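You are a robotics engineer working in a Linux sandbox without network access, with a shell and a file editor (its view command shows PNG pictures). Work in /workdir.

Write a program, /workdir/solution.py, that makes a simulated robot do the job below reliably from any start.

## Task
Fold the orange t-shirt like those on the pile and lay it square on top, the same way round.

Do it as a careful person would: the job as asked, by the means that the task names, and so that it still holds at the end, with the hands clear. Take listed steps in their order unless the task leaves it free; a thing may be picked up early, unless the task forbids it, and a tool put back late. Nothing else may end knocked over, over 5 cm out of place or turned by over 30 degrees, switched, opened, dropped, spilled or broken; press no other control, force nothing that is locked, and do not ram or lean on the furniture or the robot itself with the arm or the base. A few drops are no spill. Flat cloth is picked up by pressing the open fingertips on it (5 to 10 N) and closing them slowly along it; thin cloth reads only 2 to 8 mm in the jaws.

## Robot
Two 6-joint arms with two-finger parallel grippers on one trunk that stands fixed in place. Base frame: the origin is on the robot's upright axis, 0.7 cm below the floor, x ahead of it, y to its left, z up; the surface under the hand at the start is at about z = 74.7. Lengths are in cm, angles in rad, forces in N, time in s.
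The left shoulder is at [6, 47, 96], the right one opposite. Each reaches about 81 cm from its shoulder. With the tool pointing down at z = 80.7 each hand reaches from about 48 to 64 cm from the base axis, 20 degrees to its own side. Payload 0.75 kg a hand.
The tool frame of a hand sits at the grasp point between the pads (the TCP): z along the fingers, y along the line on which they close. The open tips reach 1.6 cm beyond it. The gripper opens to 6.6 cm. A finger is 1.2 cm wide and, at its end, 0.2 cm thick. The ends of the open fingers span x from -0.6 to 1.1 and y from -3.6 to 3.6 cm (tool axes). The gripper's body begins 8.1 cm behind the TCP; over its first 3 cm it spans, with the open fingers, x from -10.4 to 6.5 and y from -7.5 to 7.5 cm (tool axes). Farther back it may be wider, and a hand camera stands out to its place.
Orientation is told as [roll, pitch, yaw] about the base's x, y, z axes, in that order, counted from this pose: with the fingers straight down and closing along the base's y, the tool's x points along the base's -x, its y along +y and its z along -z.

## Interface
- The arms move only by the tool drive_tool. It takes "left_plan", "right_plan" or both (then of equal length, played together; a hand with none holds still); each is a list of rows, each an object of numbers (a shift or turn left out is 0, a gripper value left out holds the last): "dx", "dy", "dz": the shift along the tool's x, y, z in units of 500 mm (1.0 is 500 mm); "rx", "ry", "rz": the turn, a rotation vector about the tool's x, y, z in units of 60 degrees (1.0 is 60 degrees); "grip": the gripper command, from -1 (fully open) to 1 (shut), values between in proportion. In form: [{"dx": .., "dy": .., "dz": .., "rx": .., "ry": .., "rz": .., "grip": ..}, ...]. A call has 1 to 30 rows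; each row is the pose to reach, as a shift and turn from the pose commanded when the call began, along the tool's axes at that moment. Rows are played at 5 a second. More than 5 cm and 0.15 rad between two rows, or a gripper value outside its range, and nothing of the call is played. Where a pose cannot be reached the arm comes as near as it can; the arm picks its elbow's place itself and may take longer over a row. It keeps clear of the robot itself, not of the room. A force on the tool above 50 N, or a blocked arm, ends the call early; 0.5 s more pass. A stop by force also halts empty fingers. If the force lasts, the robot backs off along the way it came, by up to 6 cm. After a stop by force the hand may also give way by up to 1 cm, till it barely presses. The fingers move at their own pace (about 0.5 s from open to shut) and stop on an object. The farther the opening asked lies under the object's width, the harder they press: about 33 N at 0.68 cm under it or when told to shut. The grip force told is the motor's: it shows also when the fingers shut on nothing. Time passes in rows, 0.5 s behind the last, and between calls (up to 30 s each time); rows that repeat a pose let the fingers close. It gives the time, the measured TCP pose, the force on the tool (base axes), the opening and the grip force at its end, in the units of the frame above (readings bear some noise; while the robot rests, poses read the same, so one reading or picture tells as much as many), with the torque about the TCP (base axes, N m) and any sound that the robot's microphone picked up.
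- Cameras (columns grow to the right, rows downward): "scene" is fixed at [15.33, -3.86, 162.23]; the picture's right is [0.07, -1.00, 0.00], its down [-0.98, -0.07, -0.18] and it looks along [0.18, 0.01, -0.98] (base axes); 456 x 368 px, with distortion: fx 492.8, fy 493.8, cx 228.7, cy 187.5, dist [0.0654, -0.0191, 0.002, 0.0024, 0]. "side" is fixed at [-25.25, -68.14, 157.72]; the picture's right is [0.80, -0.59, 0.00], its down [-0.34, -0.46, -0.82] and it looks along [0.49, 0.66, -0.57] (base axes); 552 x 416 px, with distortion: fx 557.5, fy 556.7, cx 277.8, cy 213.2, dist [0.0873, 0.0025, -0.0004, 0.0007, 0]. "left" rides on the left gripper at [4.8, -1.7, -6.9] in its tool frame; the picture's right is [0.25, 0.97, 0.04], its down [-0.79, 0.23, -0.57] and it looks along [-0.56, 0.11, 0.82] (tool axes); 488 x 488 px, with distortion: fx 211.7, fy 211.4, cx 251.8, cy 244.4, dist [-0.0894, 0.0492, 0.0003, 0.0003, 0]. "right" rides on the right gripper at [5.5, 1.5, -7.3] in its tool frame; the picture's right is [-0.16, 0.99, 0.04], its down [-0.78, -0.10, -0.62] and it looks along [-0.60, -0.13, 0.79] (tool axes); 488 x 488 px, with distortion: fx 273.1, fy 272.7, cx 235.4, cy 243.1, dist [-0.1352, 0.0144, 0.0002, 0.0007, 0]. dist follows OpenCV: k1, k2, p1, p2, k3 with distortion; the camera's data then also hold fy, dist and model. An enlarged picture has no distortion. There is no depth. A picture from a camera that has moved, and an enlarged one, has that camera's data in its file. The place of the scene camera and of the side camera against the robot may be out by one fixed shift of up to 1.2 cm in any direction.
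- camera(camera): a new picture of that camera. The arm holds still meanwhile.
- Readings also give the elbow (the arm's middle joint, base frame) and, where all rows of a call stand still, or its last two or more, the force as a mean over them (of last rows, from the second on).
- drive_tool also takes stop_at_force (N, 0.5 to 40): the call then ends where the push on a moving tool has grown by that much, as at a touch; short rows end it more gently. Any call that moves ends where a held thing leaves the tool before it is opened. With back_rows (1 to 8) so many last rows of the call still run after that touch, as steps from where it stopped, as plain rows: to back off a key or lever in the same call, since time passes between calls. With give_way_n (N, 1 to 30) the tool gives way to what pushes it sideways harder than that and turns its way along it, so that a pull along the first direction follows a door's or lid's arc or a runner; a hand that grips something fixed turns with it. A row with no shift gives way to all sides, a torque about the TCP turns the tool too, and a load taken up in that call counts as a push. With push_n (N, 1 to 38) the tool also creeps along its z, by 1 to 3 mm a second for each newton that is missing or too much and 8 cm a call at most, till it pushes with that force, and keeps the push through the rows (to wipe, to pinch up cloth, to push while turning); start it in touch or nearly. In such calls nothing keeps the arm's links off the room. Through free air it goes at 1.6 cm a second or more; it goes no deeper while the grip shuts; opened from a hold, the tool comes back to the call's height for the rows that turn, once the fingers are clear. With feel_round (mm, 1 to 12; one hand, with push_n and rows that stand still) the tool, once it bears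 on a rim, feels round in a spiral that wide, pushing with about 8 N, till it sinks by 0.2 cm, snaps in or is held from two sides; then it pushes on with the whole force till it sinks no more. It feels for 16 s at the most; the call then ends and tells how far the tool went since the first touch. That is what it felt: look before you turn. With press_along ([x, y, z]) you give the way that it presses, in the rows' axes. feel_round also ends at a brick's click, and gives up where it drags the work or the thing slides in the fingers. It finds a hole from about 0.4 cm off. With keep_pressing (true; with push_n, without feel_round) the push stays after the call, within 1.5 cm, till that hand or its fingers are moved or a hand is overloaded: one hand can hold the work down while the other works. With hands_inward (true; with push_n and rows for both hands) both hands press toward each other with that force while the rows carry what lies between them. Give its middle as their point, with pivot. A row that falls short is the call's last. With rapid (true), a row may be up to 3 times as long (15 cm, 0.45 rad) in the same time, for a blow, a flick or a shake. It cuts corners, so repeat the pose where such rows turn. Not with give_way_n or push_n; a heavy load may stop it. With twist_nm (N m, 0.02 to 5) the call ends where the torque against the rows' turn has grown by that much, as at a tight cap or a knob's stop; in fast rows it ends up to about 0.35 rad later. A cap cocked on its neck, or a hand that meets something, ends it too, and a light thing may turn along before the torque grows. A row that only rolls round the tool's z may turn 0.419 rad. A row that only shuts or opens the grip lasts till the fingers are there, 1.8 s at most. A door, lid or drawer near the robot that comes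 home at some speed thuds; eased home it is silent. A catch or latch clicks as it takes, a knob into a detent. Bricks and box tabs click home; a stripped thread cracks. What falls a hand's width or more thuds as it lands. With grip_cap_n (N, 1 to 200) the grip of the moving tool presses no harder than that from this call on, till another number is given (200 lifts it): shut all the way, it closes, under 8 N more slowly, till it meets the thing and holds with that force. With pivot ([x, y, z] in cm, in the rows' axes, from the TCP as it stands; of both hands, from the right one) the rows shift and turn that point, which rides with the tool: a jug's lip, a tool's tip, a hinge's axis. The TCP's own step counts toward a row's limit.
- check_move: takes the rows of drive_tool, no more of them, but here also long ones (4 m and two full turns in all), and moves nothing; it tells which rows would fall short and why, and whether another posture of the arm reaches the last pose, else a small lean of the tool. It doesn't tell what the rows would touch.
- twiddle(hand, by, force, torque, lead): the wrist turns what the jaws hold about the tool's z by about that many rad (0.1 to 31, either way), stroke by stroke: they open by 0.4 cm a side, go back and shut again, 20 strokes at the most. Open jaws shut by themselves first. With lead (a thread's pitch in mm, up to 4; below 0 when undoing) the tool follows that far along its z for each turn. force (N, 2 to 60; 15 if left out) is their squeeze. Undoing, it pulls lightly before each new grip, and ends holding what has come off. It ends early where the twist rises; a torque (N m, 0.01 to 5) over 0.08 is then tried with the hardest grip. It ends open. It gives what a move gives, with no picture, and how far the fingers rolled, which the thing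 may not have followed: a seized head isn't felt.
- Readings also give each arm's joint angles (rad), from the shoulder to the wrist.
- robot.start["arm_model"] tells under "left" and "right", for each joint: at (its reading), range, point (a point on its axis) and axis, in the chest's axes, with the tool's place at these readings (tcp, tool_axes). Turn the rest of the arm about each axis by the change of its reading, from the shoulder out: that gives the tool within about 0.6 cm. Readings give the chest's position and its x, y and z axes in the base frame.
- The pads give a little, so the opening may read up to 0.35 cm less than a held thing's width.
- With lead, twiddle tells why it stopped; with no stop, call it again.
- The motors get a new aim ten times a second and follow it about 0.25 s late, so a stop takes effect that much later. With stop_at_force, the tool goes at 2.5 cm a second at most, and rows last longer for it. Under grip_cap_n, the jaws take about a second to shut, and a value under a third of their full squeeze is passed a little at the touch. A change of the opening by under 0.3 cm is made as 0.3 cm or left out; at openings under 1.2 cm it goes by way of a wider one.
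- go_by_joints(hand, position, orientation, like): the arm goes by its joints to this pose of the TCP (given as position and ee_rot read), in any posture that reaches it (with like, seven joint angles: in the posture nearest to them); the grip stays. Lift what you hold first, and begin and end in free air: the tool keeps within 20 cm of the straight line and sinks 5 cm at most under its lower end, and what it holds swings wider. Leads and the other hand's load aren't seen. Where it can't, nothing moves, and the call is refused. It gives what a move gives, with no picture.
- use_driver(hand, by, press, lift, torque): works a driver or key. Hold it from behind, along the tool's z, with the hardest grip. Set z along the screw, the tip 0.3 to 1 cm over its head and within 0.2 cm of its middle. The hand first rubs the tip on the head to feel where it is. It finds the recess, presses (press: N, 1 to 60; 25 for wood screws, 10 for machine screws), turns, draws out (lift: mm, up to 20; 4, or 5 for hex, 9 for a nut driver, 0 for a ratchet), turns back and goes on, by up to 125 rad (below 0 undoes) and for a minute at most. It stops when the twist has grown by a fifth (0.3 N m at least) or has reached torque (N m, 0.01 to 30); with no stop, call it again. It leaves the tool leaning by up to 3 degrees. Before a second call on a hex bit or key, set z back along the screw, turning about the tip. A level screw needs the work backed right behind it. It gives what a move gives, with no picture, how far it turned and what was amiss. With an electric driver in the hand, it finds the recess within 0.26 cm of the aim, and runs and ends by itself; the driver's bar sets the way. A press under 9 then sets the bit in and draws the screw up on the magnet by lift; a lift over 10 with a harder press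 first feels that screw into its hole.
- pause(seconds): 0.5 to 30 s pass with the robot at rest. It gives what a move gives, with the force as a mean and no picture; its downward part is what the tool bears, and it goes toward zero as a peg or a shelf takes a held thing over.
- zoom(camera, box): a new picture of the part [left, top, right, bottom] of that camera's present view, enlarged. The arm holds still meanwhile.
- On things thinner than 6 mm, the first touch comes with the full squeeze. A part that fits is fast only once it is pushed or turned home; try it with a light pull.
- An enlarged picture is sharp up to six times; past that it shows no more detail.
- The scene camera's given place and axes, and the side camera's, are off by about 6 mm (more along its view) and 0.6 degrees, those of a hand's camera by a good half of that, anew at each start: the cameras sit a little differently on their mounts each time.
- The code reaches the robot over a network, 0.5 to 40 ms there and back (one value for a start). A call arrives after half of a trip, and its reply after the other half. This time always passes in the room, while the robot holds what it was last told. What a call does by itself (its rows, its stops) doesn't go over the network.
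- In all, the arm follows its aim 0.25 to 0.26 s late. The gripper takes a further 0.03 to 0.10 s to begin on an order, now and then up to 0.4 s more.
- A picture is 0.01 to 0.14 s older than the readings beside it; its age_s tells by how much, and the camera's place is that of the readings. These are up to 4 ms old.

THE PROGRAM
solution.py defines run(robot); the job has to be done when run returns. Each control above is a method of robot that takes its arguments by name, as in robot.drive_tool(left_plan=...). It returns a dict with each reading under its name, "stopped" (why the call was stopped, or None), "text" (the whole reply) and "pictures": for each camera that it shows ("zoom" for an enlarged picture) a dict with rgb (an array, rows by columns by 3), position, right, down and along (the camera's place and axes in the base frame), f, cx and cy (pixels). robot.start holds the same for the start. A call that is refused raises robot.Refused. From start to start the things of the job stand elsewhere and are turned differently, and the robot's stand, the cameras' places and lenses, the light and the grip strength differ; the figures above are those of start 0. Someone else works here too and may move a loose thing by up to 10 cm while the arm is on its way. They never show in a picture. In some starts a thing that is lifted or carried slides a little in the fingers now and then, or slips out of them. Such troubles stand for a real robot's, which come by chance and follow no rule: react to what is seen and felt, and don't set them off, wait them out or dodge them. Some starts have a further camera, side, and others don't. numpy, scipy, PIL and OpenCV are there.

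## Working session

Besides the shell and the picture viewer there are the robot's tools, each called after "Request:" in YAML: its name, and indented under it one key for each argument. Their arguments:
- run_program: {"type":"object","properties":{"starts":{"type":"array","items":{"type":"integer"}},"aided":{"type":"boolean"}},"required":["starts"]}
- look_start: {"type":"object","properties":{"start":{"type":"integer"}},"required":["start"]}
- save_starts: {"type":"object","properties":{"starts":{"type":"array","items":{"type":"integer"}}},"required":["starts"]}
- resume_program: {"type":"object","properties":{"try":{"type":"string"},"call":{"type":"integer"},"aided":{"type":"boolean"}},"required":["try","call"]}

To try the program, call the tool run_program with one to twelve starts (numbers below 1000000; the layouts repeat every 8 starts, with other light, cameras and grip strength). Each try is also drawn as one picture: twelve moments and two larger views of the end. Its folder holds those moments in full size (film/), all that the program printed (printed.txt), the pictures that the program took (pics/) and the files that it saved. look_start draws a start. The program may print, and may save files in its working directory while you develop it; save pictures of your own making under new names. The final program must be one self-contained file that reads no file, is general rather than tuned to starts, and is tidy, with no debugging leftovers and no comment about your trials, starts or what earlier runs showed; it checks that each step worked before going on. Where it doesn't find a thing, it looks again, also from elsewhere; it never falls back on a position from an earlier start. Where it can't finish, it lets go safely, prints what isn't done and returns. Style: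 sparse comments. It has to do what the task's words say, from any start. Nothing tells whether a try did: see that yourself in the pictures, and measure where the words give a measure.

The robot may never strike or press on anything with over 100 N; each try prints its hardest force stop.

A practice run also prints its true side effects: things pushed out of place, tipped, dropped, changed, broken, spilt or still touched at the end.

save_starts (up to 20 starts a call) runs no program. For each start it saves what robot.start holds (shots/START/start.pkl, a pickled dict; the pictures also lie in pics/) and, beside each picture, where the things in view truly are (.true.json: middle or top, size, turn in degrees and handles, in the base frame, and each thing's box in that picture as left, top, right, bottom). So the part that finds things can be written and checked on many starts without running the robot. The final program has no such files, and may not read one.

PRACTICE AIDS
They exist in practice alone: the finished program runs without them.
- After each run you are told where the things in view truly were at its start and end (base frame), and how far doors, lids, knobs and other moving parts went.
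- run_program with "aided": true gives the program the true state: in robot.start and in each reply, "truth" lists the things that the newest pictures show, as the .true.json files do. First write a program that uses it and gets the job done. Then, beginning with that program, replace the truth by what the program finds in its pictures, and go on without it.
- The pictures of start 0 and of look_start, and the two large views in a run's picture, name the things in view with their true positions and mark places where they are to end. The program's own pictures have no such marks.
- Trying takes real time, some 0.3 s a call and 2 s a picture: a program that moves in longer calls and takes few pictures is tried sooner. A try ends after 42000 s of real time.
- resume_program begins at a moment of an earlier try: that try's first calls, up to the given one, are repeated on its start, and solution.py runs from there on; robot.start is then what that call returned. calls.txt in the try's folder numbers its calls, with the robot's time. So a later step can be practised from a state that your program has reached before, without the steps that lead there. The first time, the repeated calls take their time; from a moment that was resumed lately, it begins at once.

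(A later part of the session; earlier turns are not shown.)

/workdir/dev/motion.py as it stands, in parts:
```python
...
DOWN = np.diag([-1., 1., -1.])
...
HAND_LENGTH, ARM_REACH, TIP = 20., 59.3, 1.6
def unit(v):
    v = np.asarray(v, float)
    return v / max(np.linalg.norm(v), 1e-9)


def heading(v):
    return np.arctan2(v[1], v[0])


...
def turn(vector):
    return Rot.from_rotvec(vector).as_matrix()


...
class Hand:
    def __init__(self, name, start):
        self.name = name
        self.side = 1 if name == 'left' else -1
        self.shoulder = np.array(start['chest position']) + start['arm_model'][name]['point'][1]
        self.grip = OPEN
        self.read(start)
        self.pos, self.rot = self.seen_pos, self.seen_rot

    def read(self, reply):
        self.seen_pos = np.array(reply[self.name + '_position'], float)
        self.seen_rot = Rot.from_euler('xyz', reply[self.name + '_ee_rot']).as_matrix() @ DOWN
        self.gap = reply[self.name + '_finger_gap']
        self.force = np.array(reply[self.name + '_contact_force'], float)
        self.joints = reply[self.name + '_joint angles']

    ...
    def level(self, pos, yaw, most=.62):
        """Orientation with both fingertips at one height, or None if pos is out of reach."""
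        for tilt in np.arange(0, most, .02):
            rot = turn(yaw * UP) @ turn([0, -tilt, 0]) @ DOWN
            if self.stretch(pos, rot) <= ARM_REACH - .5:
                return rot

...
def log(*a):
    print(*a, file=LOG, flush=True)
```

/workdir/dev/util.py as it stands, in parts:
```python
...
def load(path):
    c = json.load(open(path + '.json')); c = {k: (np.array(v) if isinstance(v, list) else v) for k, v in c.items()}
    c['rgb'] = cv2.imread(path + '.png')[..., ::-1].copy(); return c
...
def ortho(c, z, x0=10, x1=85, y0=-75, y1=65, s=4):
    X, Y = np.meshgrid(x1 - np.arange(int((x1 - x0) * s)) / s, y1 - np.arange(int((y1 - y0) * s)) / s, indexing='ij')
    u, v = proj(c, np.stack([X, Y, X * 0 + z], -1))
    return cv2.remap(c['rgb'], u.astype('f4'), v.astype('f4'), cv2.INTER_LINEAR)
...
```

View /workdir/m.png

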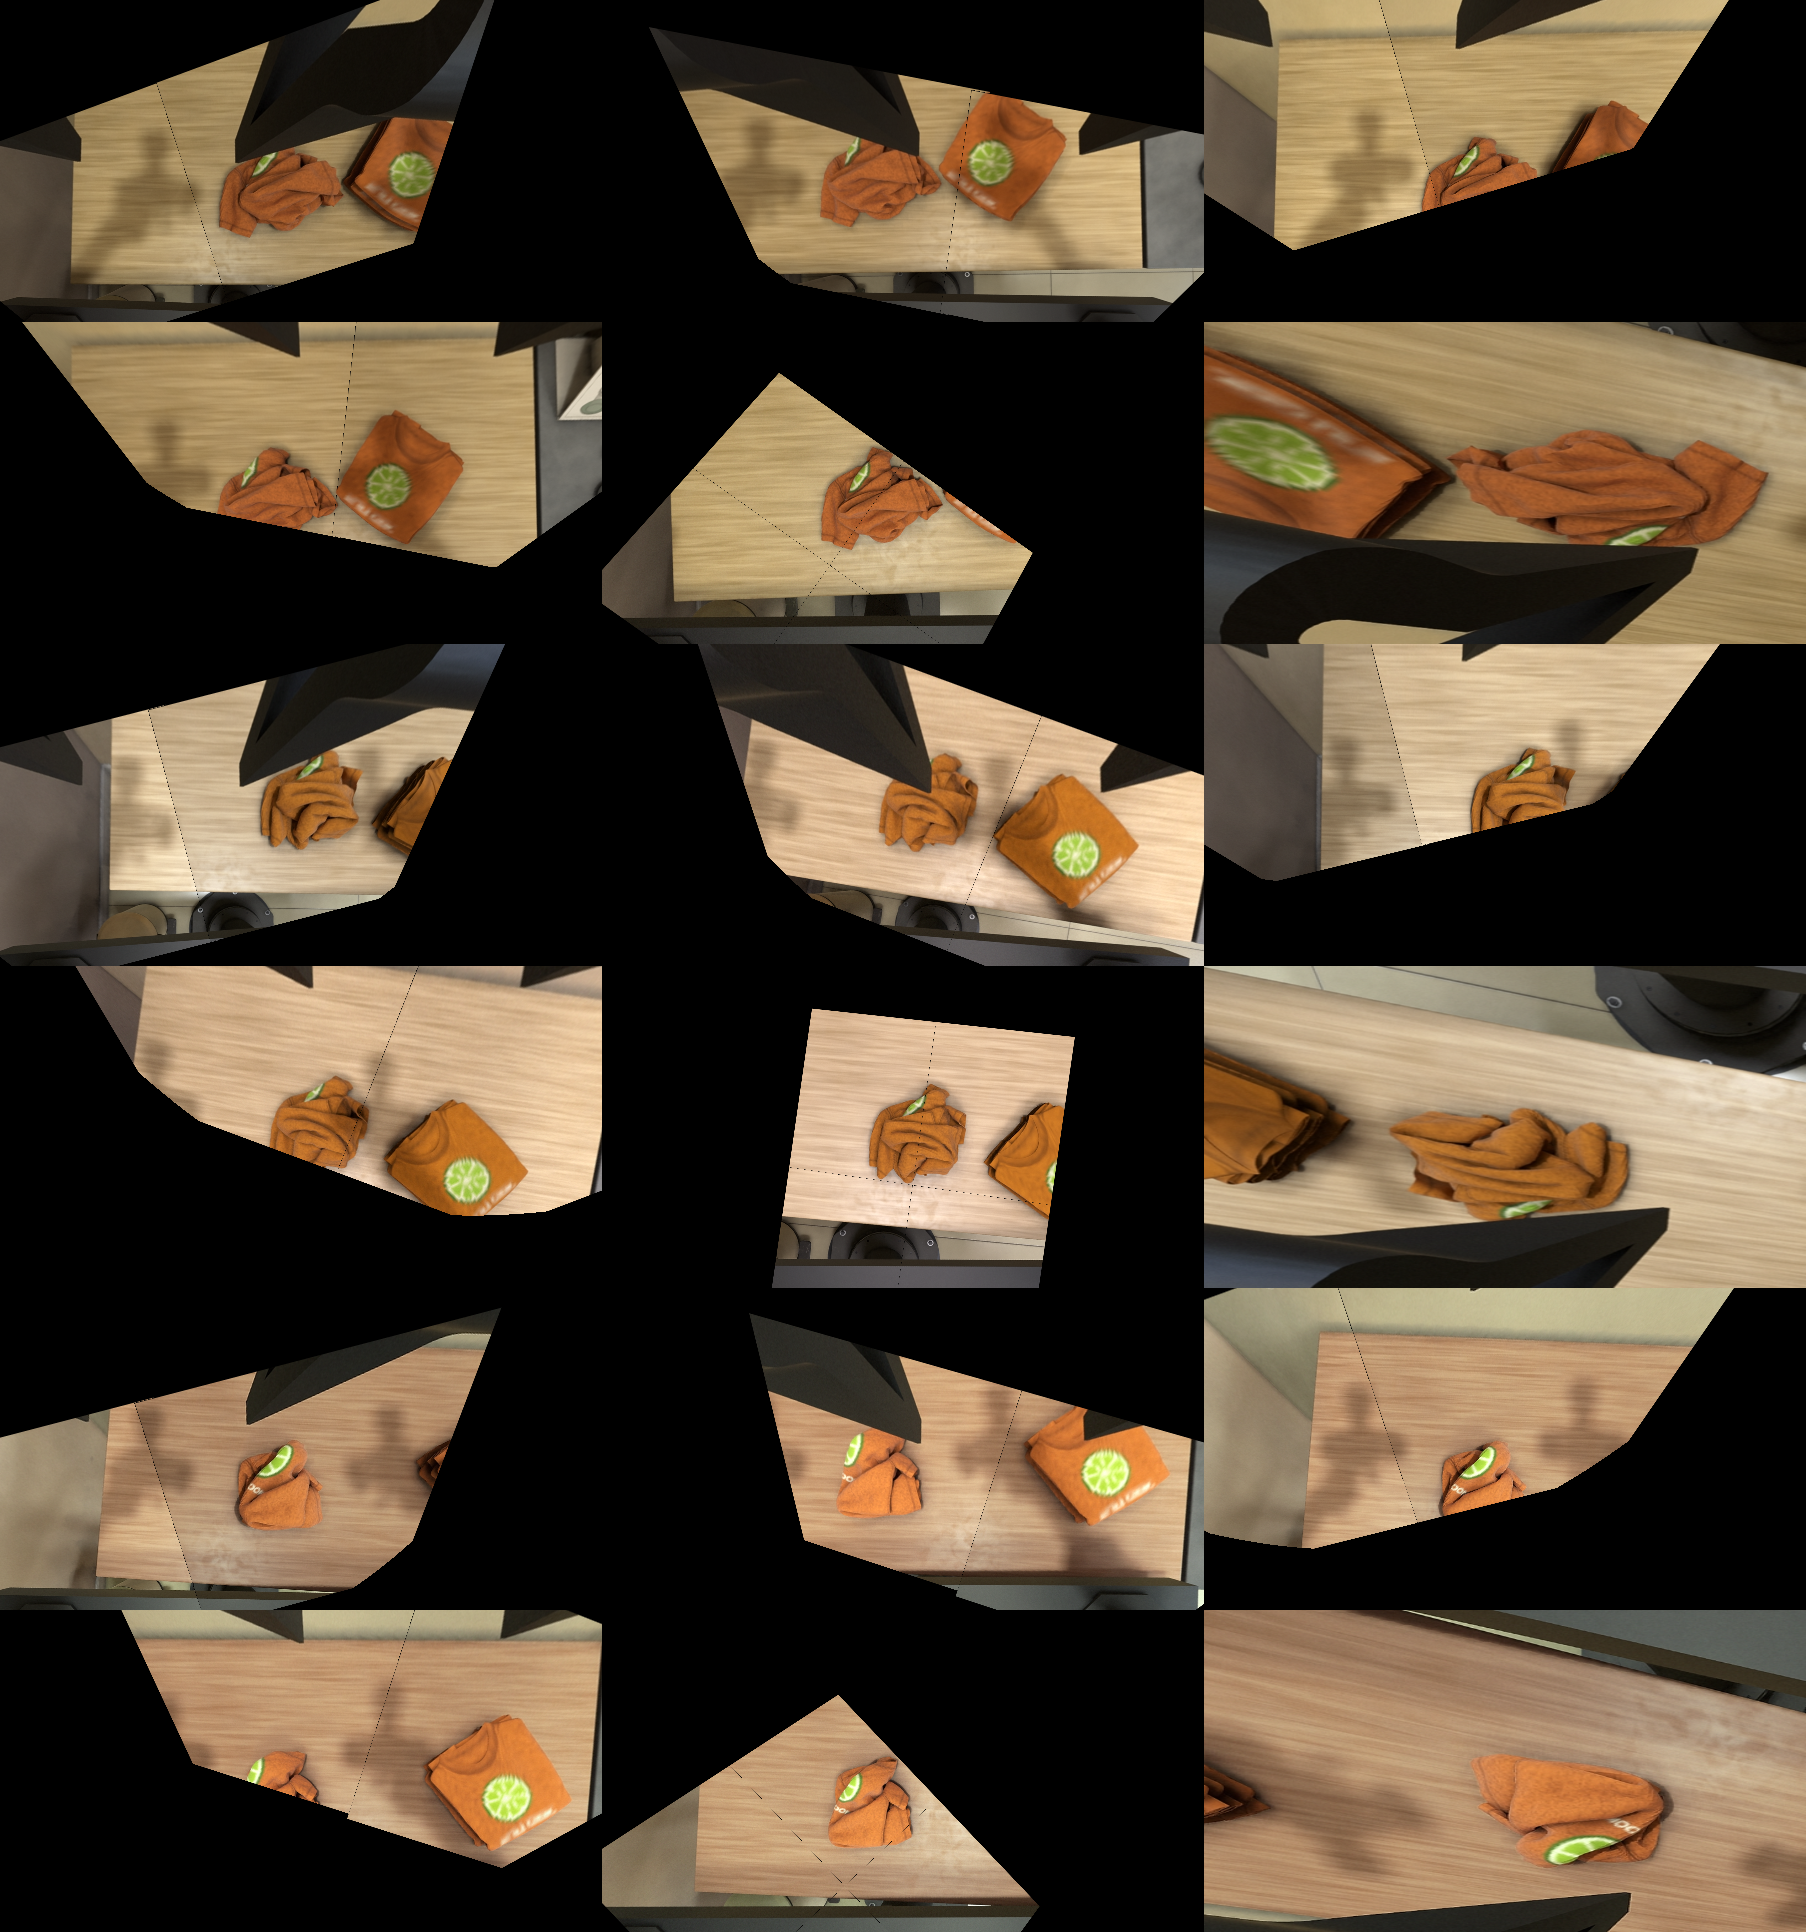

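```bash
cd /workdir; cat > dev/t_sift.py <<'EOF'
import sys,glob,time; sys.path.insert(0,'dev')
from util import *
Z=[74.7,74.7,73.7,74,73.9,73.8,73.3,73.2]
s_=5
def mos(s,z):
    acc=None
    for c in s['zooms'] or [s['pic']]:
        o=ortho(c,z,s=s_); acc=o if acc is None else np.maximum(acc,o)
    return acc
def prep(o):
    f=o.astype('f4')+4; g=np.log(f.mean(2)); rg=cv2.GaussianBlur(np.log(f[...,0]/f[...,1]),(0,0),1.5)
    ok=(f.max(2)>60)&(rg<.48)
    ok=cv2.erode(ok.astype('u1'),np.ones((9,9),'u1')).astype('f4')
    b=lambda a,s: cv2.GaussianBlur(a*ok,(0,0),s)/(cv2.GaussianBlur(ok,(0,0),s)+1e-4)
    h=(b(g,.8)-b(g,4))*ok
    gy=cv2.Sobel(cv2.GaussianBlur(h,(0,0),1.2),cv2.CV_32F,1,0)
    h=h/np.sqrt(b(h*h,12)+1e-5)
    return np.clip(128+45*h,0,255).astype('u1'),ok.astype('u1')
sift=cv2.SIFT_create(contrastThreshold=.02,edgeThreshold=30)
for i in [1,2,4,5,8,10,11,12,14,15]:
    S=pickle.load(open(f'runs/006_start{i}/shots.pkl','rb'))
    t=time.time(); F=[]; ims=[]
    for s in S[:5]:
        h,ok=prep(mos(s,Z[i%8])); ims.append(h); k,d=sift.detectAndCompute(h,ok); F.append((np.array([p.pt for p in k]),d))
    out=[]
    for a in range(5):
        for b in range(a):
            m=cv2.BFMatcher().knnMatch(F[a][1],F[b][1],k=2); m=[x for x,y in m if x.distance<.85*y.distance]
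            A=F[a][0][[x.queryIdx for x in m]]; B=F[b][0][[x.trainIdx for x in m]]; g=np.linalg.norm(A-B,axis=1)<14*s_
            n=0
            if g.sum()>8: H,inl=cv2.findHomography(A[g],B[g],cv2.RANSAC,2); n=inl.sum()
            out.append(f'{a}{b}:{n}/{g.sum()}')
    print(i,[len(f[0]) for f in F],*out,round(time.time()-t,1))
    if i==12: cv2.imwrite('m.png',np.vstack([np.hstack(ims[:2]),np.hstack(ims[3:5])]))
EOF
python dev/t_sift.py
```

```text
1 [2160, 2164, 2875, 2815, 2004] 10:116/189 20:67/147 21:17/45 30:55/103 31:121/197 32:303/480 40:61/121 41:44/83 42:34/57 43:16/32 0.8
2 [2489, 2050, 3413, 2912, 2931] 10:83/142 20:29/66 21:47/80 30:14/47 31:171/277 32:103/191 40:70/131 41:129/222 42:109/191 43:294/451 0.9
4 [2688, 2501, 3630, 3786, 3277] 10:95/158 20:141/278 21:22/74 30:97/206 31:112/225 32:317/542 40:135/273 41:84/186 42:260/428 43:272/478 1.1
5 [3351, 3451, 4041, 3565, 2640] 10:45/122 20:105/181 21:32/47 30:33/74 31:75/139 32:47/132 40:88/193 41:50/88 42:103/221 43:43/79 1.2
8 [2686, 3373, 3664, 3949, 2792] 10:59/135 20:42/116 21:24/52 30:24/55 31:80/214 32:86/205 40:63/122 41:65/169 42:73/150 43:69/173 1.2
10 [1931, 2188, 2972, 3394, 1530] 10:102/162 20:124/208 21:52/89 30:37/75 31:206/308 32:203/340 40:55/118 41:26/62 42:23/35 43:22/30 0.8
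11 [2981, 2421, 3537, 2859, 3394] 10:147/250 20:53/127 21:60/93 30:58/123 31:107/183 32:233/397 40:116/208 41:156/271 42:162/278 43:188/344 1.1
12 [2485, 2555, 3224, 3370, 1716] 10:92/170 20:91/199 21:35/78 30:66/133 31:142/271 32:263/429 40:95/138 41:62/126 42:111/180 43:96/153 0.9
14 [2940, 2930, 3418, 3391, 2589] 10:103/196 20:98/176 21:30/69 30:56/124 31:122/237 32:152/303 40:181/291 41:90/177 42:171/268 43:140/264 1.1
15 [3315, 2128, 4547, 3242, 1820] 10:87/139 20:72/174 21:11/20 30:40/89 31:81/148 32:161/299 40:52/99 41:76/117 42:31/54 43:15/27 1.0
```

View /workdir/m.png

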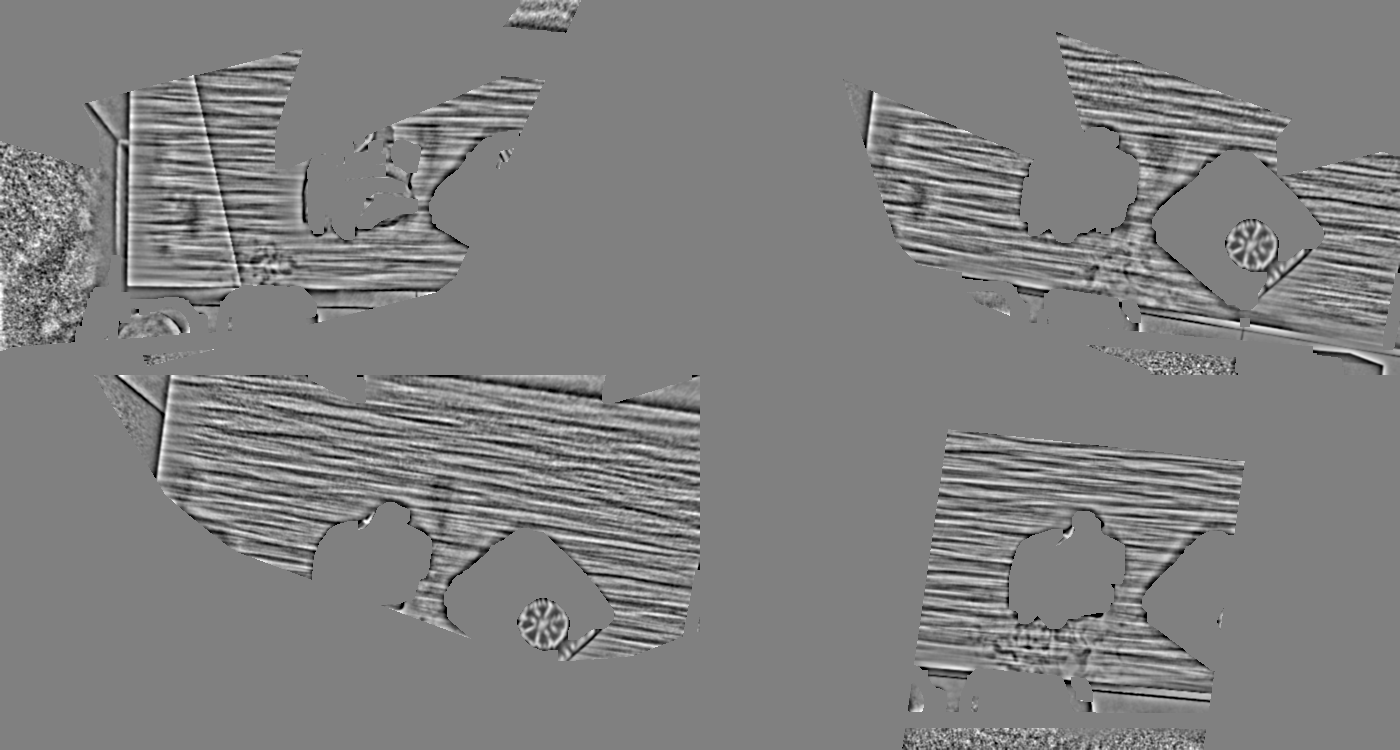

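```bash
cd /workdir; cat > dev/vision.py <<'EOF'
from scipy.optimize import least_squares
from scipy import ndimage

SCALE = 5
X_MAX, X_MIN, Y_MAX, Y_MIN = 88, 12, 64, -72
GRID = np.stack(np.meshgrid(X_MAX - np.arange((X_MAX - X_MIN) * SCALE) / SCALE,
                            Y_MAX - np.arange((Y_MAX - Y_MIN) * SCALE) / SCALE, indexing='ij'), -1).astype('f4')


def to_world(pixels):
    return np.array([X_MAX, Y_MAX]) - np.asarray(pixels, float)[..., ::-1] / SCALE


def to_pixels(xy):
    return ((np.array([X_MAX, Y_MAX]) - np.asarray(xy, float)) * SCALE)[..., ::-1]


def sample(image, xy):
    p = to_pixels(xy)
    return ndimage.map_coordinates(image, [np.atleast_1d(p[..., 1]), np.atleast_1d(p[..., 0])], order=1, mode='nearest')


def disc(radius):
    size = 2 * int(round(radius * SCALE)) + 1
    return cv2.getStructuringElement(cv2.MORPH_ELLIPSE, (size, size))


def morph(mask, operation, radius):
    return cv2.morphologyEx(mask.astype('u1'), operation, disc(radius)) > 0


def blur(image, cm):
    return cv2.GaussianBlur(image.astype('f4'), (0, 0), cm * SCALE)


def polygon(points):
    image = np.zeros(GRID.shape[:2], 'u1')
    cv2.fillPoly(image, [np.round(to_pixels(points) * 16).astype('i4')], 1, shift=4)
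    return image > 0


def blobs(mask, least):
    labels, count = ndimage.label(mask)
    sizes = np.bincount(labels.ravel(), minlength=count + 1)
    return [labels == i for i in np.argsort(-sizes) if i and sizes[i] >= least * SCALE ** 2]


def area(mask):
    return mask.sum() / SCALE ** 2


def outline(mask):
    contour = max(cv2.findContours(mask.astype('u1'), cv2.RETR_EXTERNAL, cv2.CHAIN_APPROX_NONE)[0], key=len)
    return to_world(contour[:, 0])


class View:
    """Enlarged pictures from one camera place, with the correction of that place."""

    def __init__(self, tiles, tool=None):
        self.tiles, self.tool = tiles, tool
        self.origin = np.array(tiles[0]['position'], float)
        self.pivot = self.origin if tool is None else tool[0]
        self.spread = np.repeat([.012, .9] if tool is None else [.07, .4], 3)
        self.error = np.zeros(6)

    def place(self, error=None):
        error = self.error if error is None else error
        spin = turn(error[:3])
        return self.pivot + spin @ (self.origin - self.pivot) + error[3:], spin

    def ground(self, rays, z, error=None):
        centre, spin = self.place(error)
        rays = rays @ spin.T
        return centre[:2] + rays[:, :2] * (z - centre[2]) / rays[:, 2:]

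    def rays(self, xy, z):
        centre, spin = self.place()
        return (np.column_stack([xy, np.full(len(xy), z)]) - centre) @ spin

    def flat(self, z):
        """The picture laid onto the level z, and where it shows that level."""
        rays = self.rays(GRID.reshape(-1, 2), z).astype('f4')
        free = np.ones(len(rays), bool)
        if self.tool is not None:
            pos, rot = self.tool
            fingers = np.cross(rot[:, 1], pos + rot @ [1.5, 0, TIP + .2] - self.origin)
            free = rays @ fingers * (rot[:, 0] @ fingers) > 0
        total, weight = np.zeros((*GRID.shape[:2], 3), 'f4'), np.zeros(GRID.shape[:2], 'f4')
        for tile in self.tiles:
            depth = np.maximum(rays @ np.float32(tile['along']), 1e-3)
            u = (rays @ np.float32(tile['right']) / depth * tile['f'] + tile['cx']).reshape(weight.shape).astype('f4')
            v = (rays @ np.float32(tile['down']) / depth * tile['f'] + tile['cy']).reshape(weight.shape).astype('f4')
            rows, columns = tile['rgb'].shape[:2]
            inside = np.clip(np.minimum(np.minimum(u, columns - 1 - u), np.minimum(v, rows - 1 - v)) - 1, 0, 30)
            rgb = cv2.remap(cv2.GaussianBlur(tile['rgb'], (0, 0), .6), u, v, cv2.INTER_LINEAR).astype('f4')
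            inside *= free.reshape(weight.shape) & (rgb.max(2) > 2)
            shared = (inside > 0) & (weight > 0)
            if shared.sum() > 200:
                rgb *= total[shared].sum(0) / (rgb[shared] * weight[shared, None]).sum(0)
            total += rgb * inside[..., None]
            weight += inside
        return total / np.maximum(weight, 1e-6)[..., None], weight > 0

    def find_grain(self, z):
        rgb, seen = self.flat(z)
        rgb += 4
        bare = morph(seen & (rgb.max(2) > 45) & (blur(np.log(rgb[..., 0] / rgb[..., 1]), .3) < .5), cv2.MORPH_ERODE, .8)

        def mean(image, cm):
            return blur(image * bare, cm) / (blur(bare, cm) + 1e-4)
        grey = np.log(rgb.mean(2))
        grain = (mean(grey, .16) - mean(grey, .8)) * bare
        grain = np.clip(128 + 45 * grain / np.sqrt(mean(grain ** 2, 2.4) + 1e-5), 0, 255).astype('u1')
        points, self.looks = cv2.SIFT_create(contrastThreshold=.02, edgeThreshold=30).detectAndCompute(grain, bare.astype('u1'))
        self.spots = to_world(np.reshape([p.pt for p in points], (-1, 2)) - .25)
        self.spot_rays = self.rays(self.spots, z)


def match(a, b):
    """Index pairs of grain spots that both views show on one plane."""
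    if min(len(a.spots), len(b.spots)) < 10:
        return np.zeros((0, 2), int)
    pairs = np.reshape([(m.queryIdx, m.trainIdx) for m, n in cv2.BFMatcher().knnMatch(a.looks, b.looks, k=2)
                        if m.distance < .85 * n.distance], (-1, 2)).astype(int)
    pairs = pairs[np.linalg.norm(a.spots[pairs[:, 0]] - b.spots[pairs[:, 1]], axis=1) < 16]
    if len(pairs) < 12:
        return pairs[:0]
    good = cv2.findHomography(a.spots[pairs[:, 0]], b.spots[pairs[:, 1]], cv2.RANSAC, .45)[1]
    return pairs[good[:, 0] > 0] if good is not None and good.sum() >= 12 else pairs[:0]


def adjust(views, links, z, z_spread, fixed=()):
    """Correct the views' places and the table's height so that linked spots coincide."""
    free = [v for v in views if v not in fixed]

    def residuals(x):
        errors = {v: x[6 * i:6 * i + 6] for i, v in enumerate(free)}
        gaps = np.concatenate([a.ground(a.spot_rays[pairs[:, 0]], x[-1], errors.get(a))
                               - b.ground(b.spot_rays[pairs[:, 1]], x[-1], errors.get(b)) for a, b, pairs in links])
        gaps = gaps / [.15, .35]
        gaps = gaps / np.sqrt(1 + np.linalg.norm(gaps, axis=1, keepdims=True) * soft)
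        return np.concatenate([gaps.ravel(), *[errors[v] / v.spread for v in free], [(x[-1] - z) / z_spread]])
    x = np.concatenate([*[v.error for v in free], [z]])
    for soft in (0, 1):
        x = least_squares(residuals, x, x_scale='jac', max_nfev=25).x
    for i, v in enumerate(free):
        v.error = x[6 * i:6 * i + 6]
    return x[-1]
EOF
cat > dev/t_cal.py <<'EOF'
import os; os.chdir('/tmp')
exec(open('/workdir/dev/motion.py').read()); exec(open('/workdir/dev/vision.py').read())
np.set_printoptions(precision=2,suppress=True,linewidth=200)
Z=[74.7,74.7,73.7,74,73.9,73.8,73.3,73.2]
def mk(s):
    tool=None
    if s['cam'] in('left','right'): tool=(np.array(s['read'][s['cam']+'_position']),Rot.from_euler('xyz',s['read'][s['cam']+'_ee_rot']).as_matrix()@DOWN)
    return View(s['zooms'],tool)
ims=[]
for i in [1,2,4,5,8,10,11,12,14,15]:
    S=pickle.load(open(f'/workdir/runs/006_start{i}/shots.pkl','rb')); t=time.process_time()
    V=[mk(s) for s in S[:5]]
    for v in V: v.find_grain(74.7)
    t1=time.process_time()
    links=[(a,b,p) for k,a in enumerate(V) for b in V[:k] for p in [match(a,b)] if len(p)]
    t2=time.process_time()
    z=adjust(V,links,74.7,2)
    touch=[s['read'][s['cam']+'_position'][2]-1.6 for s in S if s['tag']=='touch' and s['cam']!='scene']
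    print(i,'z %.2f true %.2f'%(z,Z[i%8]),np.array(touch),'t %.1f %.1f %.1f'%(t1-t,t2-t1,time.process_time()-t2),[len(l[2]) for l in links])
    z=adjust(V,links,np.mean(touch),.15)
    for v in V: print('    ',np.degrees(v.error[:3]),v.error[3:],end='')
    print()
    T={o['centre'][2]:o for s in S for o in s['truth']}
    top=max([o for o in T.values() if 'folded' in o['name']],key=lambda o:o['top_z']); tee=[o for o in T.values() if 'own_corners' in o][0]
    rgb,_=V[3].flat(top['top_z']-.1); r2,s2=V[1].flat(top['top_z']-.1); rgb=np.where((rgb.max(2)==0)[...,None],r2,rgb).clip(0,255).astype('u1')
    for c in top['corners']: cv2.circle(rgb,tuple(to_pixels(c[:2]).round().astype(int).tolist()),2,(0,0,255),-1)
    u,v=to_pixels(top['centre'][:2]).astype(int); a=cv2.getRectSubPix(rgb,(180,180),(float(u),float(v)))
    rgb,_=V[4].flat(z+.1); rgb=rgb.clip(0,255).astype('u1')
    for c in tee['corners']+tee['own_corners']:
        if c[2]<z+.9: cv2.circle(rgb,tuple(to_pixels(c[:2]).round().astype(int).tolist()),1,(0,0,255),-1)
    u,v=to_pixels(tee['centre'][:2]).astype(int); b=cv2.getRectSubPix(rgb,(180,180),(float(u),float(v)))
    ims.append(cv2.resize(np.vstack([a,b]),None,fx=2,fy=2))
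cv2.imwrite('/workdir/m.png',np.vstack([np.hstack(ims[:5]),np.hstack(ims[5:])])[...,::-1])
EOF
python dev/t_cal.py
```

```text
1 z 73.15 true 74.70 [74.9 74.7] t 1.5 0.4 0.4 [47, 26, 16, 64, 230, 46, 48, 52, 25]
     [ 3.34 -0.84  1.92] [ 0.69 -1.61 -0.23]     [0.44 0.48 1.18] [0.13 0.88 0.13]     [ 1.07 -1.71  1.71] [-0.38  0.03  0.76]     [0.42 0.13 1.36] [-0.34  0.59  0.17]     [ 0.53  0.33 -0.11] [-0.49  0.55 -0.79]
2 z 76.27 true 73.70 [73.68 73.77] t 1.5 0.5 0.4 [23, 17, 17, 120, 104, 40, 71, 104, 256]
     [-0.71  2.29 -0.89] [-0.05  0.36  0.27]     [-0.09  0.02 -3.39] [-0.03 -0.24 -0.6 ]     [-0.77  2.42 -0.62] [-0.27  0.24 -0.11]     [ 0.71  0.17 -3.41] [ 0.36 -0.19 -0.72]     [-0.12 -0.43 -0.22] [-0.01 -0.84  0.4 ]
4 z 76.90 true 73.90 [73.93 73.92] t 1.6 0.7 0.6 [53, 61, 14, 132, 254, 57, 72, 228, 252]
     [ 0.17  0.91 -4.3 ] [ 0.13 -0.16  0.28]     [3.68 0.98 3.79] [ 0.11  0.16 -0.47]     [ 1.17  0.76 -3.97] [-0.07 -0.03 -0.02]     [2.53 0.47 4.28] [ 0.04 -0.09 -0.99]     [ 0.49 -0.92 -0.12] [-1.09  0.63 -0.68]
5 z 77.03 true 73.80 [73.94 73.54] t 1.5 0.8 0.3 [26, 39, 29, 59, 73, 27, 111, 51]
     [2.18 0.95 1.06] [0.12 0.71 0.07]     [2.22 3.71 3.11] [0.04 0.81 0.17]     [2.53 0.56 1.52] [-0.24 -0.16 -0.66]     [2.84 3.77 3.26] [-0.02 -1.28 -0.41]     [1.64 0.23 0.2 ] [ 0.46 -0.43 -1.02]
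8 z 76.98 true 74.70 [74.65 74.72] t 1.5 0.7 0.3 [38, 42, 120, 46, 54, 111, 77]
     [0.74 1.2  0.19] [0.05 0.29 0.13]     [ 1.1   1.73 -2.35] [-0.06 -0.52 -0.39]     [0.29 1.11 0.45] [-0.03  0.47 -0.07]     [ 1.97  1.64 -2.34] [ 0.06 -0.3  -0.6 ]     [-0.1  -0.51  0.05] [-0.05  0.31 -0.41]
10 z 75.30 true 73.70 [73.68 73.78] t 1.4 0.4 0.4 [40, 65, 22, 16, 164, 156, 26, 24, 22, 24]
     [ 0.32  2.57 -0.44] [-0.12 -0.03 -0.14]     [ 0.72  0.42 -2.59] [ 0.14 -0.16 -0.01]     [ 0.12  3.07 -0.1 ] [-0.04  0.14 -0.29]     [ 1.43  0.35 -2.53] [-0.06  0.01 -0.08]     [ 0.64 -0.51 -0.01] [ 0.39  0.18 -0.56]
11 z 76.07 true 74.00 [74.   74.05] t 1.5 0.6 0.4 [80, 13, 23, 50, 257, 58, 115, 152, 199]
     [-1.08  2.46  2.13] [-0.1  -0.16 -0.3 ]     [ 2.85 -0.15  0.85] [-0.01  0.59 -0.31]     [-1.62  2.72  2.35] [ 0.08 -0.13 -0.05]     [ 3.42 -0.19  2.1 ] [ 0.33 -0.29 -0.37]     [ 0.27  0.68 -0.07] [-1.52 -0.03  0.4 ]
12 z 75.87 true 73.90 [73.95 73.92] t 1.5 0.4 0.5 [26, 25, 104, 228, 48, 30, 151, 109]
     [-1.63  1.28 -3.89] [0.04 0.19 0.23]     [2.45 1.71 4.02] [ 0.07 -0.06 -0.27]     [-0.08  1.3  -3.7 ] [-0.17 -0.05  0.02]     [1.07 1.27 4.28] [ 0.01  0.03 -0.59]     [0.37 0.22 0.26] [ 0.23 -0.59 -0.63]
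14 z 75.30 true 73.30 [73.31 73.18] t 1.6 0.6 0.3 [78, 32, 79, 137, 136, 60, 170, 144]
     [ 2.5   0.44 -0.67] [ 0.07  0.1  -0.49]     [-0.45  0.09 -1.91] [-0.15 -0.25 -0.09]     [ 2.57  0.66 -0.18] [ 0.16  0.32 -0.61]     [ 0.32  0.37 -1.91] [-0.19 -0.11  0.06]     [-0.07  0.01  0.21] [ 0.6  -0.34  1.  ]
15 z 74.02 true 73.20 [73.3  73.13] t 1.5 0.6 0.3 [63, 43, 75, 179, 55, 62, 32, 12]
     [ 1.04 -1.8   0.12] [ 0.35 -0.12  0.26]     [ 2.8   2.23 -1.01] [ 0.13  0.13 -0.21]     [ 1.09 -2.62  0.24] [-0.6  -0.25  0.21]     [ 3.05  1.9  -0.26] [ 0.14  0.12 -0.58]     [-0.62  0.3  -0.45] [-0.05  0.65  0.22]
```

View /workdir/m.png

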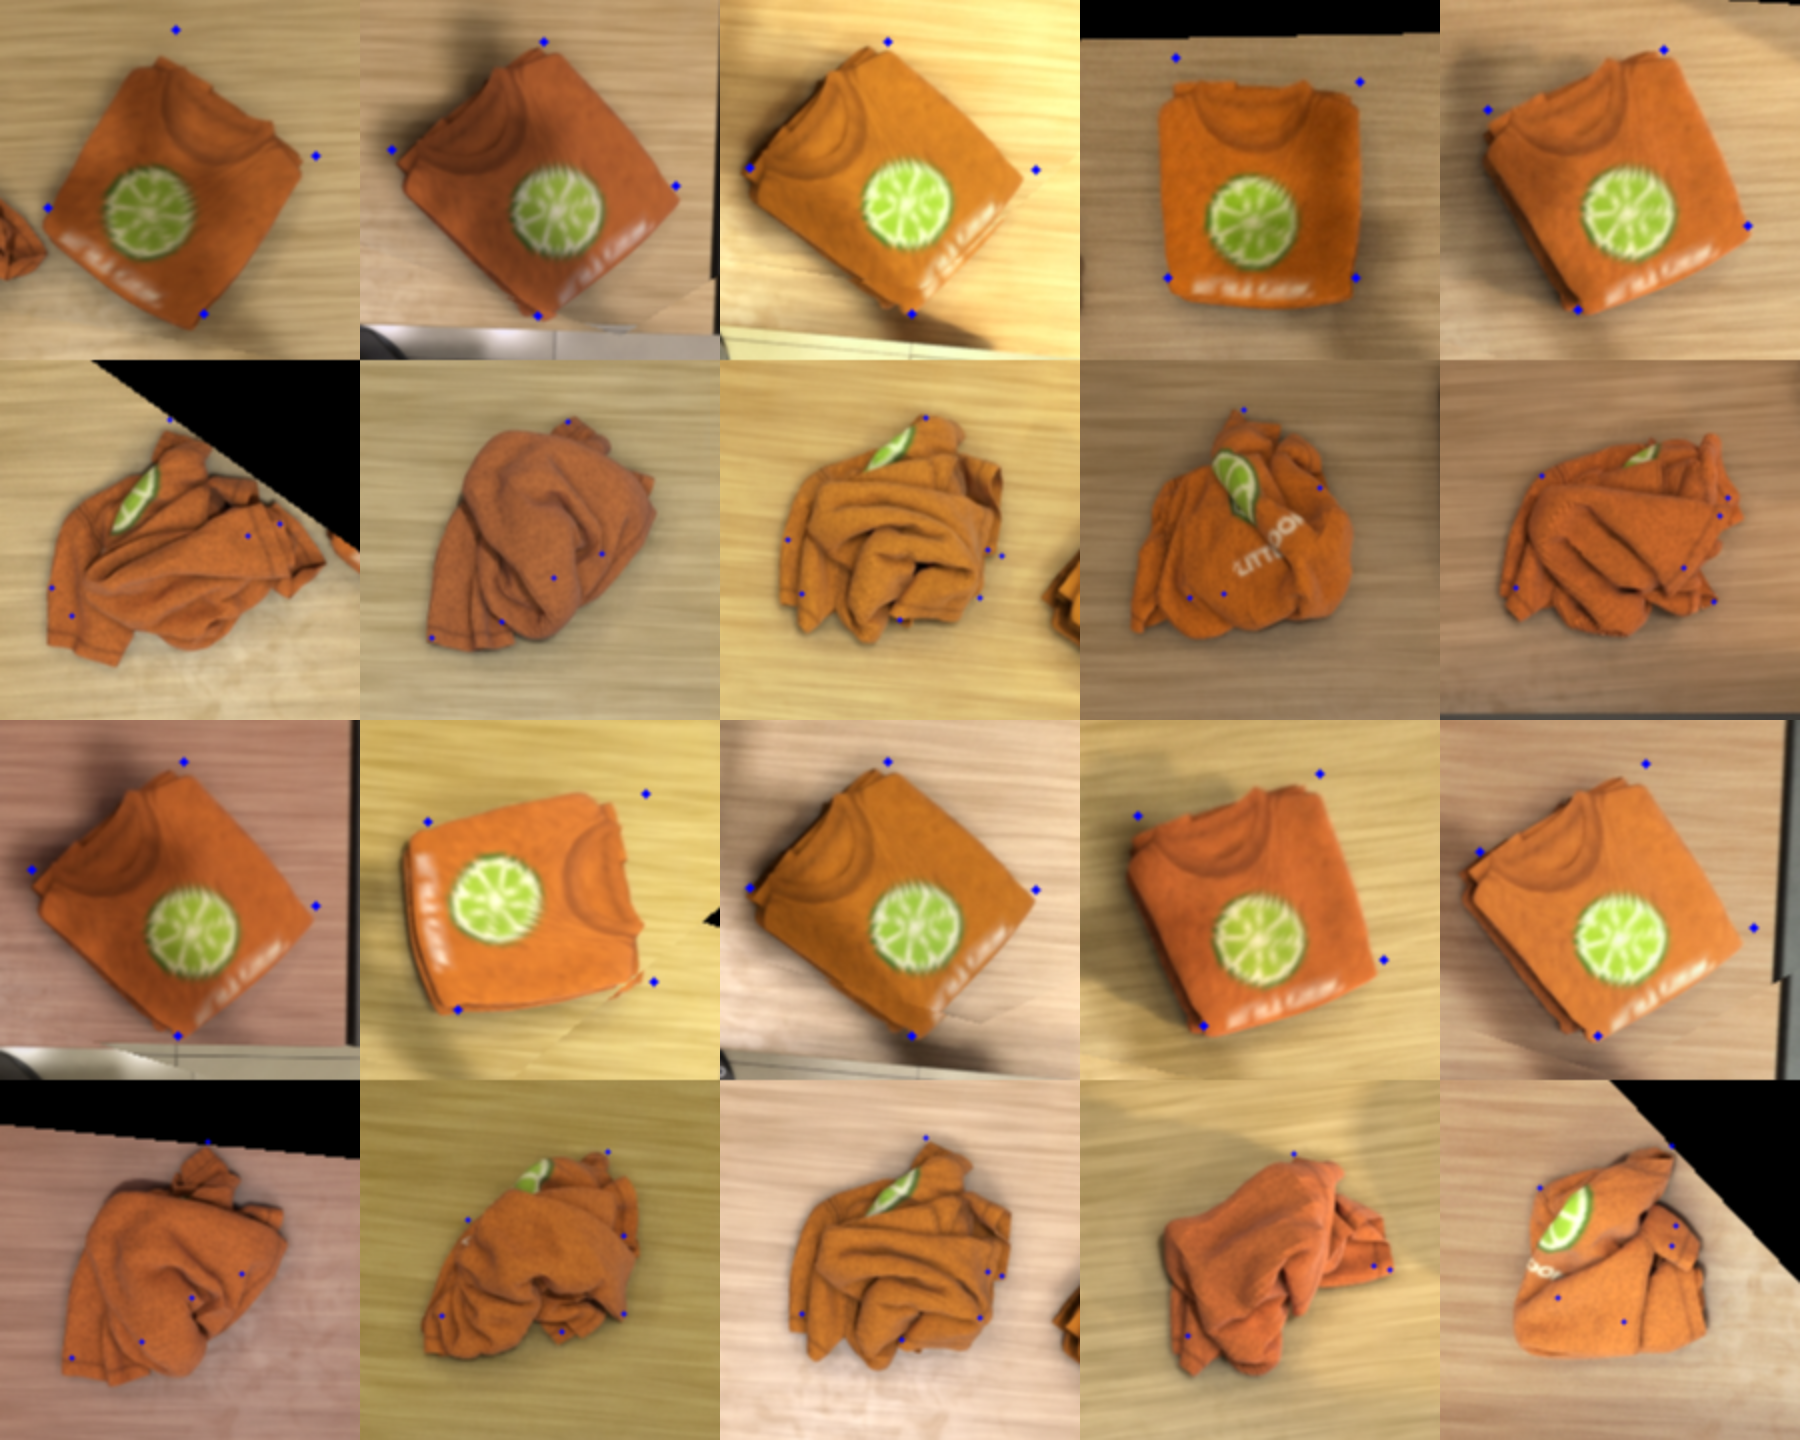

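```bash
cd /workdir; python - <<'EOF'
s=open('dev/vision.py').read()
a=s.index("    def ground(self"); b=s.index("    def flat(self")
s=s[:a]+'''    def ground(self, rays, z, error=None):
        centre, spin = self.place(error)
        rays = rays @ spin.T
        return centre[:2] + rays[:, :2] * (z - centre[2]) / rays[:, 2:]

    def rays(self, xy, z, error=None):
        centre, spin = self.place(error)
        return (np.column_stack([xy, np.full(len(xy), z)]) - centre) @ spin

'''+s[b:]
a=s.index("        gaps = np.concatenate([a.ground"); b=s.index("        gaps = gaps / np.sqrt")
s=s[:a]+'''        gaps = []
        for a, b, pairs in links:
            own = b.spot_rays[pairs[:, 1]]
            rays = b.rays(a.ground(a.spot_rays[pairs[:, 0]], x[-1], errors.get(a)), x[-1], errors.get(b))
            gaps.append((rays * own[:, 2:] / rays[:, 2:] - own)[:, :2])
        gaps = np.concatenate(gaps) / [.15, .35]
'''+s[b:]
open('dev/vision.py','w').write(s)
s=open('dev/t_cal.py').read()
s=s.replace("    return View(s['zooms'],tool)","""    if not s['zooms']:
        p=dict(s['pic']); K=np.array([[p['f'],0,p['cx']],[0,p['fy'],p['cy']],[0,0,1]]); K2=K.copy(); K2[1,1]=p['f']; p['rgb']=cv2.undistort(p['rgb'],K,p['dist'],None,K2); return View([p],tool)
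    return View(s['zooms'],tool)""").replace("for s in S[:5]]","for s in S[:5]+[s for s in S if s['tag']=='low'][:int(sys.argv[1])]]").replace("import os;","import os,sys;")
s=s.replace("    for v in V: print('    ',np.degrees(v.error[:3]),v.error[3:],end='')\n    print()","    print('    ',*[np.round(v.error[3:],1) for v in V], np.degrees(V[4].error[:3]))")
s=s.replace("    for c in top['corners']: cv2.circle","""    f=rgb.astype('f4')+4; g=blobs(morph(np.log(f[...,0]/f[...,1])<-.05,cv2.MORPH_CLOSE,.6)&polygon(np.array(top['corners'])[:,:2]),20)[0]; lime=to_world(np.array(ndimage.center_of_mass(ndimage.binary_fill_holes(g)))[::-1])
    C=np.array(top['corners']); k=np.argmin(C[:,2]); ax=unit(C[k,:2]-C[(k+1)%4,:2]); print('     lime',(lime-top['centre'][:2])@np.array([ax,[-ax[1],ax[0]]]).T, round(np.degrees(heading(ax))))
    for c in top['corners']: cv2.circle""")
open('dev/t_cal.py','w').write(s)
EOF
python dev/t_cal.py 0 | grep -v '^     \[' | cut -c1-70 | paste - -; python dev/t_cal.py 2
```

```text
1 z 72.03 true 74.70 [74.9 74.7] t 1.5 0.4 0.5 [47, 26, 16, 64, 230, 4	     lime [-4.53  0.67] -36
2 z 74.98 true 73.70 [73.68 73.77] t 1.5 0.5 0.4 [23, 17, 17, 120, 104	     lime [-3.67  0.96] 41
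4 z 74.41 true 73.90 [73.93 73.92] t 1.5 0.7 0.5 [53, 61, 14, 132, 254	     lime [-2.37  0.86] 48
5 z 75.30 true 73.80 [73.94 73.54] t 1.5 0.8 0.4 [26, 39, 29, 59, 73, 	     lime [-4.19  0.71] -2
8 z 76.16 true 74.70 [74.65 74.72] t 1.5 0.7 0.3 [38, 42, 120, 46, 54,	     lime [-3.5   0.42] 24
10 z 74.23 true 73.70 [73.68 73.78] t 1.4 0.4 0.4 [40, 65, 22, 16, 164	     lime [-3.41  1.07] 41
11 z 74.46 true 74.00 [74.   74.05] t 1.5 0.6 0.5 [80, 13, 23, 50, 257	     lime [-4.08  0.67] -83
12 z 74.35 true 73.90 [73.95 73.92] t 1.4 0.4 0.5 [26, 25, 104, 228, 4	     lime [-3.42  1.11] 48
14 z 74.37 true 73.30 [73.31 73.18] t 1.5 0.6 0.3 [78, 32, 79, 137, 13	     lime [-3.49  1.16] 18
15 z 72.94 true 73.20 [73.3  73.13] t 1.5 0.7 0.3 [63, 43, 75, 179, 55	     lime [-3.36  2.  ] 33
1 z 72.03 true 74.70 [74.9 74.7] t 1.8 0.4 0.7 [47, 26, 16, 64, 230, 46, 48, 52, 25]
     [ 0.7 -1.5 -0.1] [0.1 0.8 0.2] [-0.4  0.1  0.9] [-0.3  0.5  0.3] [-0.5  0.5 -0.6] [0. 0. 0.] [0. 0. 0.] [0.55 0.32 0.01]
     lime [-4.53  0.67] -36
2 z 74.98 true 73.70 [73.68 73.77] t 1.9 0.5 0.6 [23, 17, 17, 120, 104, 40, 71, 104, 256]
     [-0.1  0.4  0.4] [-0.1 -0.2 -0.4] [-0.2  0.3 -0. ] [ 0.4 -0.3 -0.5] [-0.1 -0.7  0.6] [0. 0. 0.] [0. 0. 0.] [-0.17 -0.54 -0.4 ]
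     lime [-3.67  0.96] 41
4 z 74.41 true 73.90 [73.93 73.92] t 1.9 0.7 0.6 [53, 61, 14, 132, 254, 57, 72, 228, 252]
     [ 0.1 -0.   0.5] [-0.   0.1 -0.1] [-0.   0.1  0.2] [ 0.2 -0.3 -0.7] [-1.3  0.7 -0.2] [0. 0. 0.] [0. 0. 0.] [ 0.4  -1.06  0.02]
     lime [-2.37  0.86] 48
5 z 75.30 true 73.80 [73.94 73.54] t 1.8 0.8 0.5 [26, 39, 29, 59, 73, 27, 111, 51]
     [0.1 0.8 0.2] [0.  0.7 0.3] [-0.2 -0.  -0.5] [-0.  -1.4 -0.3] [ 0.3 -0.3 -0.8] [0. 0. 0.] [0. 0. 0.] [1.55 0.1  0.17]
     lime [-4.19  0.71] -2
8 z 76.16 true 74.70 [74.65 74.72] t 1.9 0.7 0.4 [38, 42, 120, 46, 54, 111, 77]
     [0.  0.3 0.2] [-0.1 -0.5 -0.3] [-0.   0.5  0. ] [ 0.1 -0.3 -0.5] [-0.2  0.4 -0.3] [0. 0. 0.] [0. 0. 0.] [-0.14 -0.59  0.1 ]
     lime [-3.5   0.42] 24
10 z 74.23 true 73.70 [73.68 73.78] t 1.7 0.4 0.5 [40, 65, 22, 16, 164, 156, 26, 24, 22, 24]
     [-0.1  0.  -0.1] [ 0.1 -0.2  0.1] [-0.   0.2 -0.2] [-0.1 -0.1  0.1] [ 0.5  0.2 -0.4] [0. 0. 0.] [0. 0. 0.] [ 0.59 -0.54 -0.09]
     lime [-3.41  1.07] 41
11 z 74.46 true 74.00 [74.   74.05] t 2.0 0.6 0.7 [80, 13, 23, 50, 257, 58, 115, 152, 199]
     [-0.1 -0.1 -0.1] [-0.   0.5 -0.1] [ 0.1 -0.1  0.1] [ 0.3 -0.4 -0.2] [-1.7  0.1  0.7] [0. 0. 0.] [0. 0. 0.] [ 0.25  0.54 -0.23]
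     lime [-4.08  0.67] -83
12 z 74.35 true 73.90 [73.95 73.92] t 2.0 0.5 0.7 [26, 25, 104, 228, 48, 30, 151, 109]
     [0.  0.3 0.3] [ 0.1 -0.1 -0.1] [-0.1  0.   0.1] [-0.1 -0.  -0.4] [ 0.2 -0.5 -0.3] [0. 0. 0.] [0. 0. 0.] [ 0.28  0.16 -0.01]
     lime [-3.42  1.11] 48
14 z 74.37 true 73.30 [73.31 73.18] t 2.0 0.7 0.5 [78, 32, 79, 137, 136, 60, 170, 144]
     [ 0.   0.1 -0.4] [-0.1 -0.3  0. ] [ 0.1  0.4 -0.5] [-0.1 -0.2  0.2] [ 0.4 -0.3  1.2] [0. 0. 0.] [0. 0. 0.] [-0.12 -0.1   0.44]
     lime [-3.49  1.16] 18
15 z 72.94 true 73.20 [73.3  73.13] t 2.0 0.7 0.5 [63, 43, 75, 179, 55, 62, 32, 12]
     [ 0.3 -0.1  0.4] [ 0.1  0.1 -0.1] [-0.6 -0.2  0.3] [ 0.1  0.1 -0.5] [0.  0.6 0.4] [0. 0. 0.] [0. 0. 0.] [-0.62  0.25 -0.51]
     lime [-3.36  2.  ] 33
```

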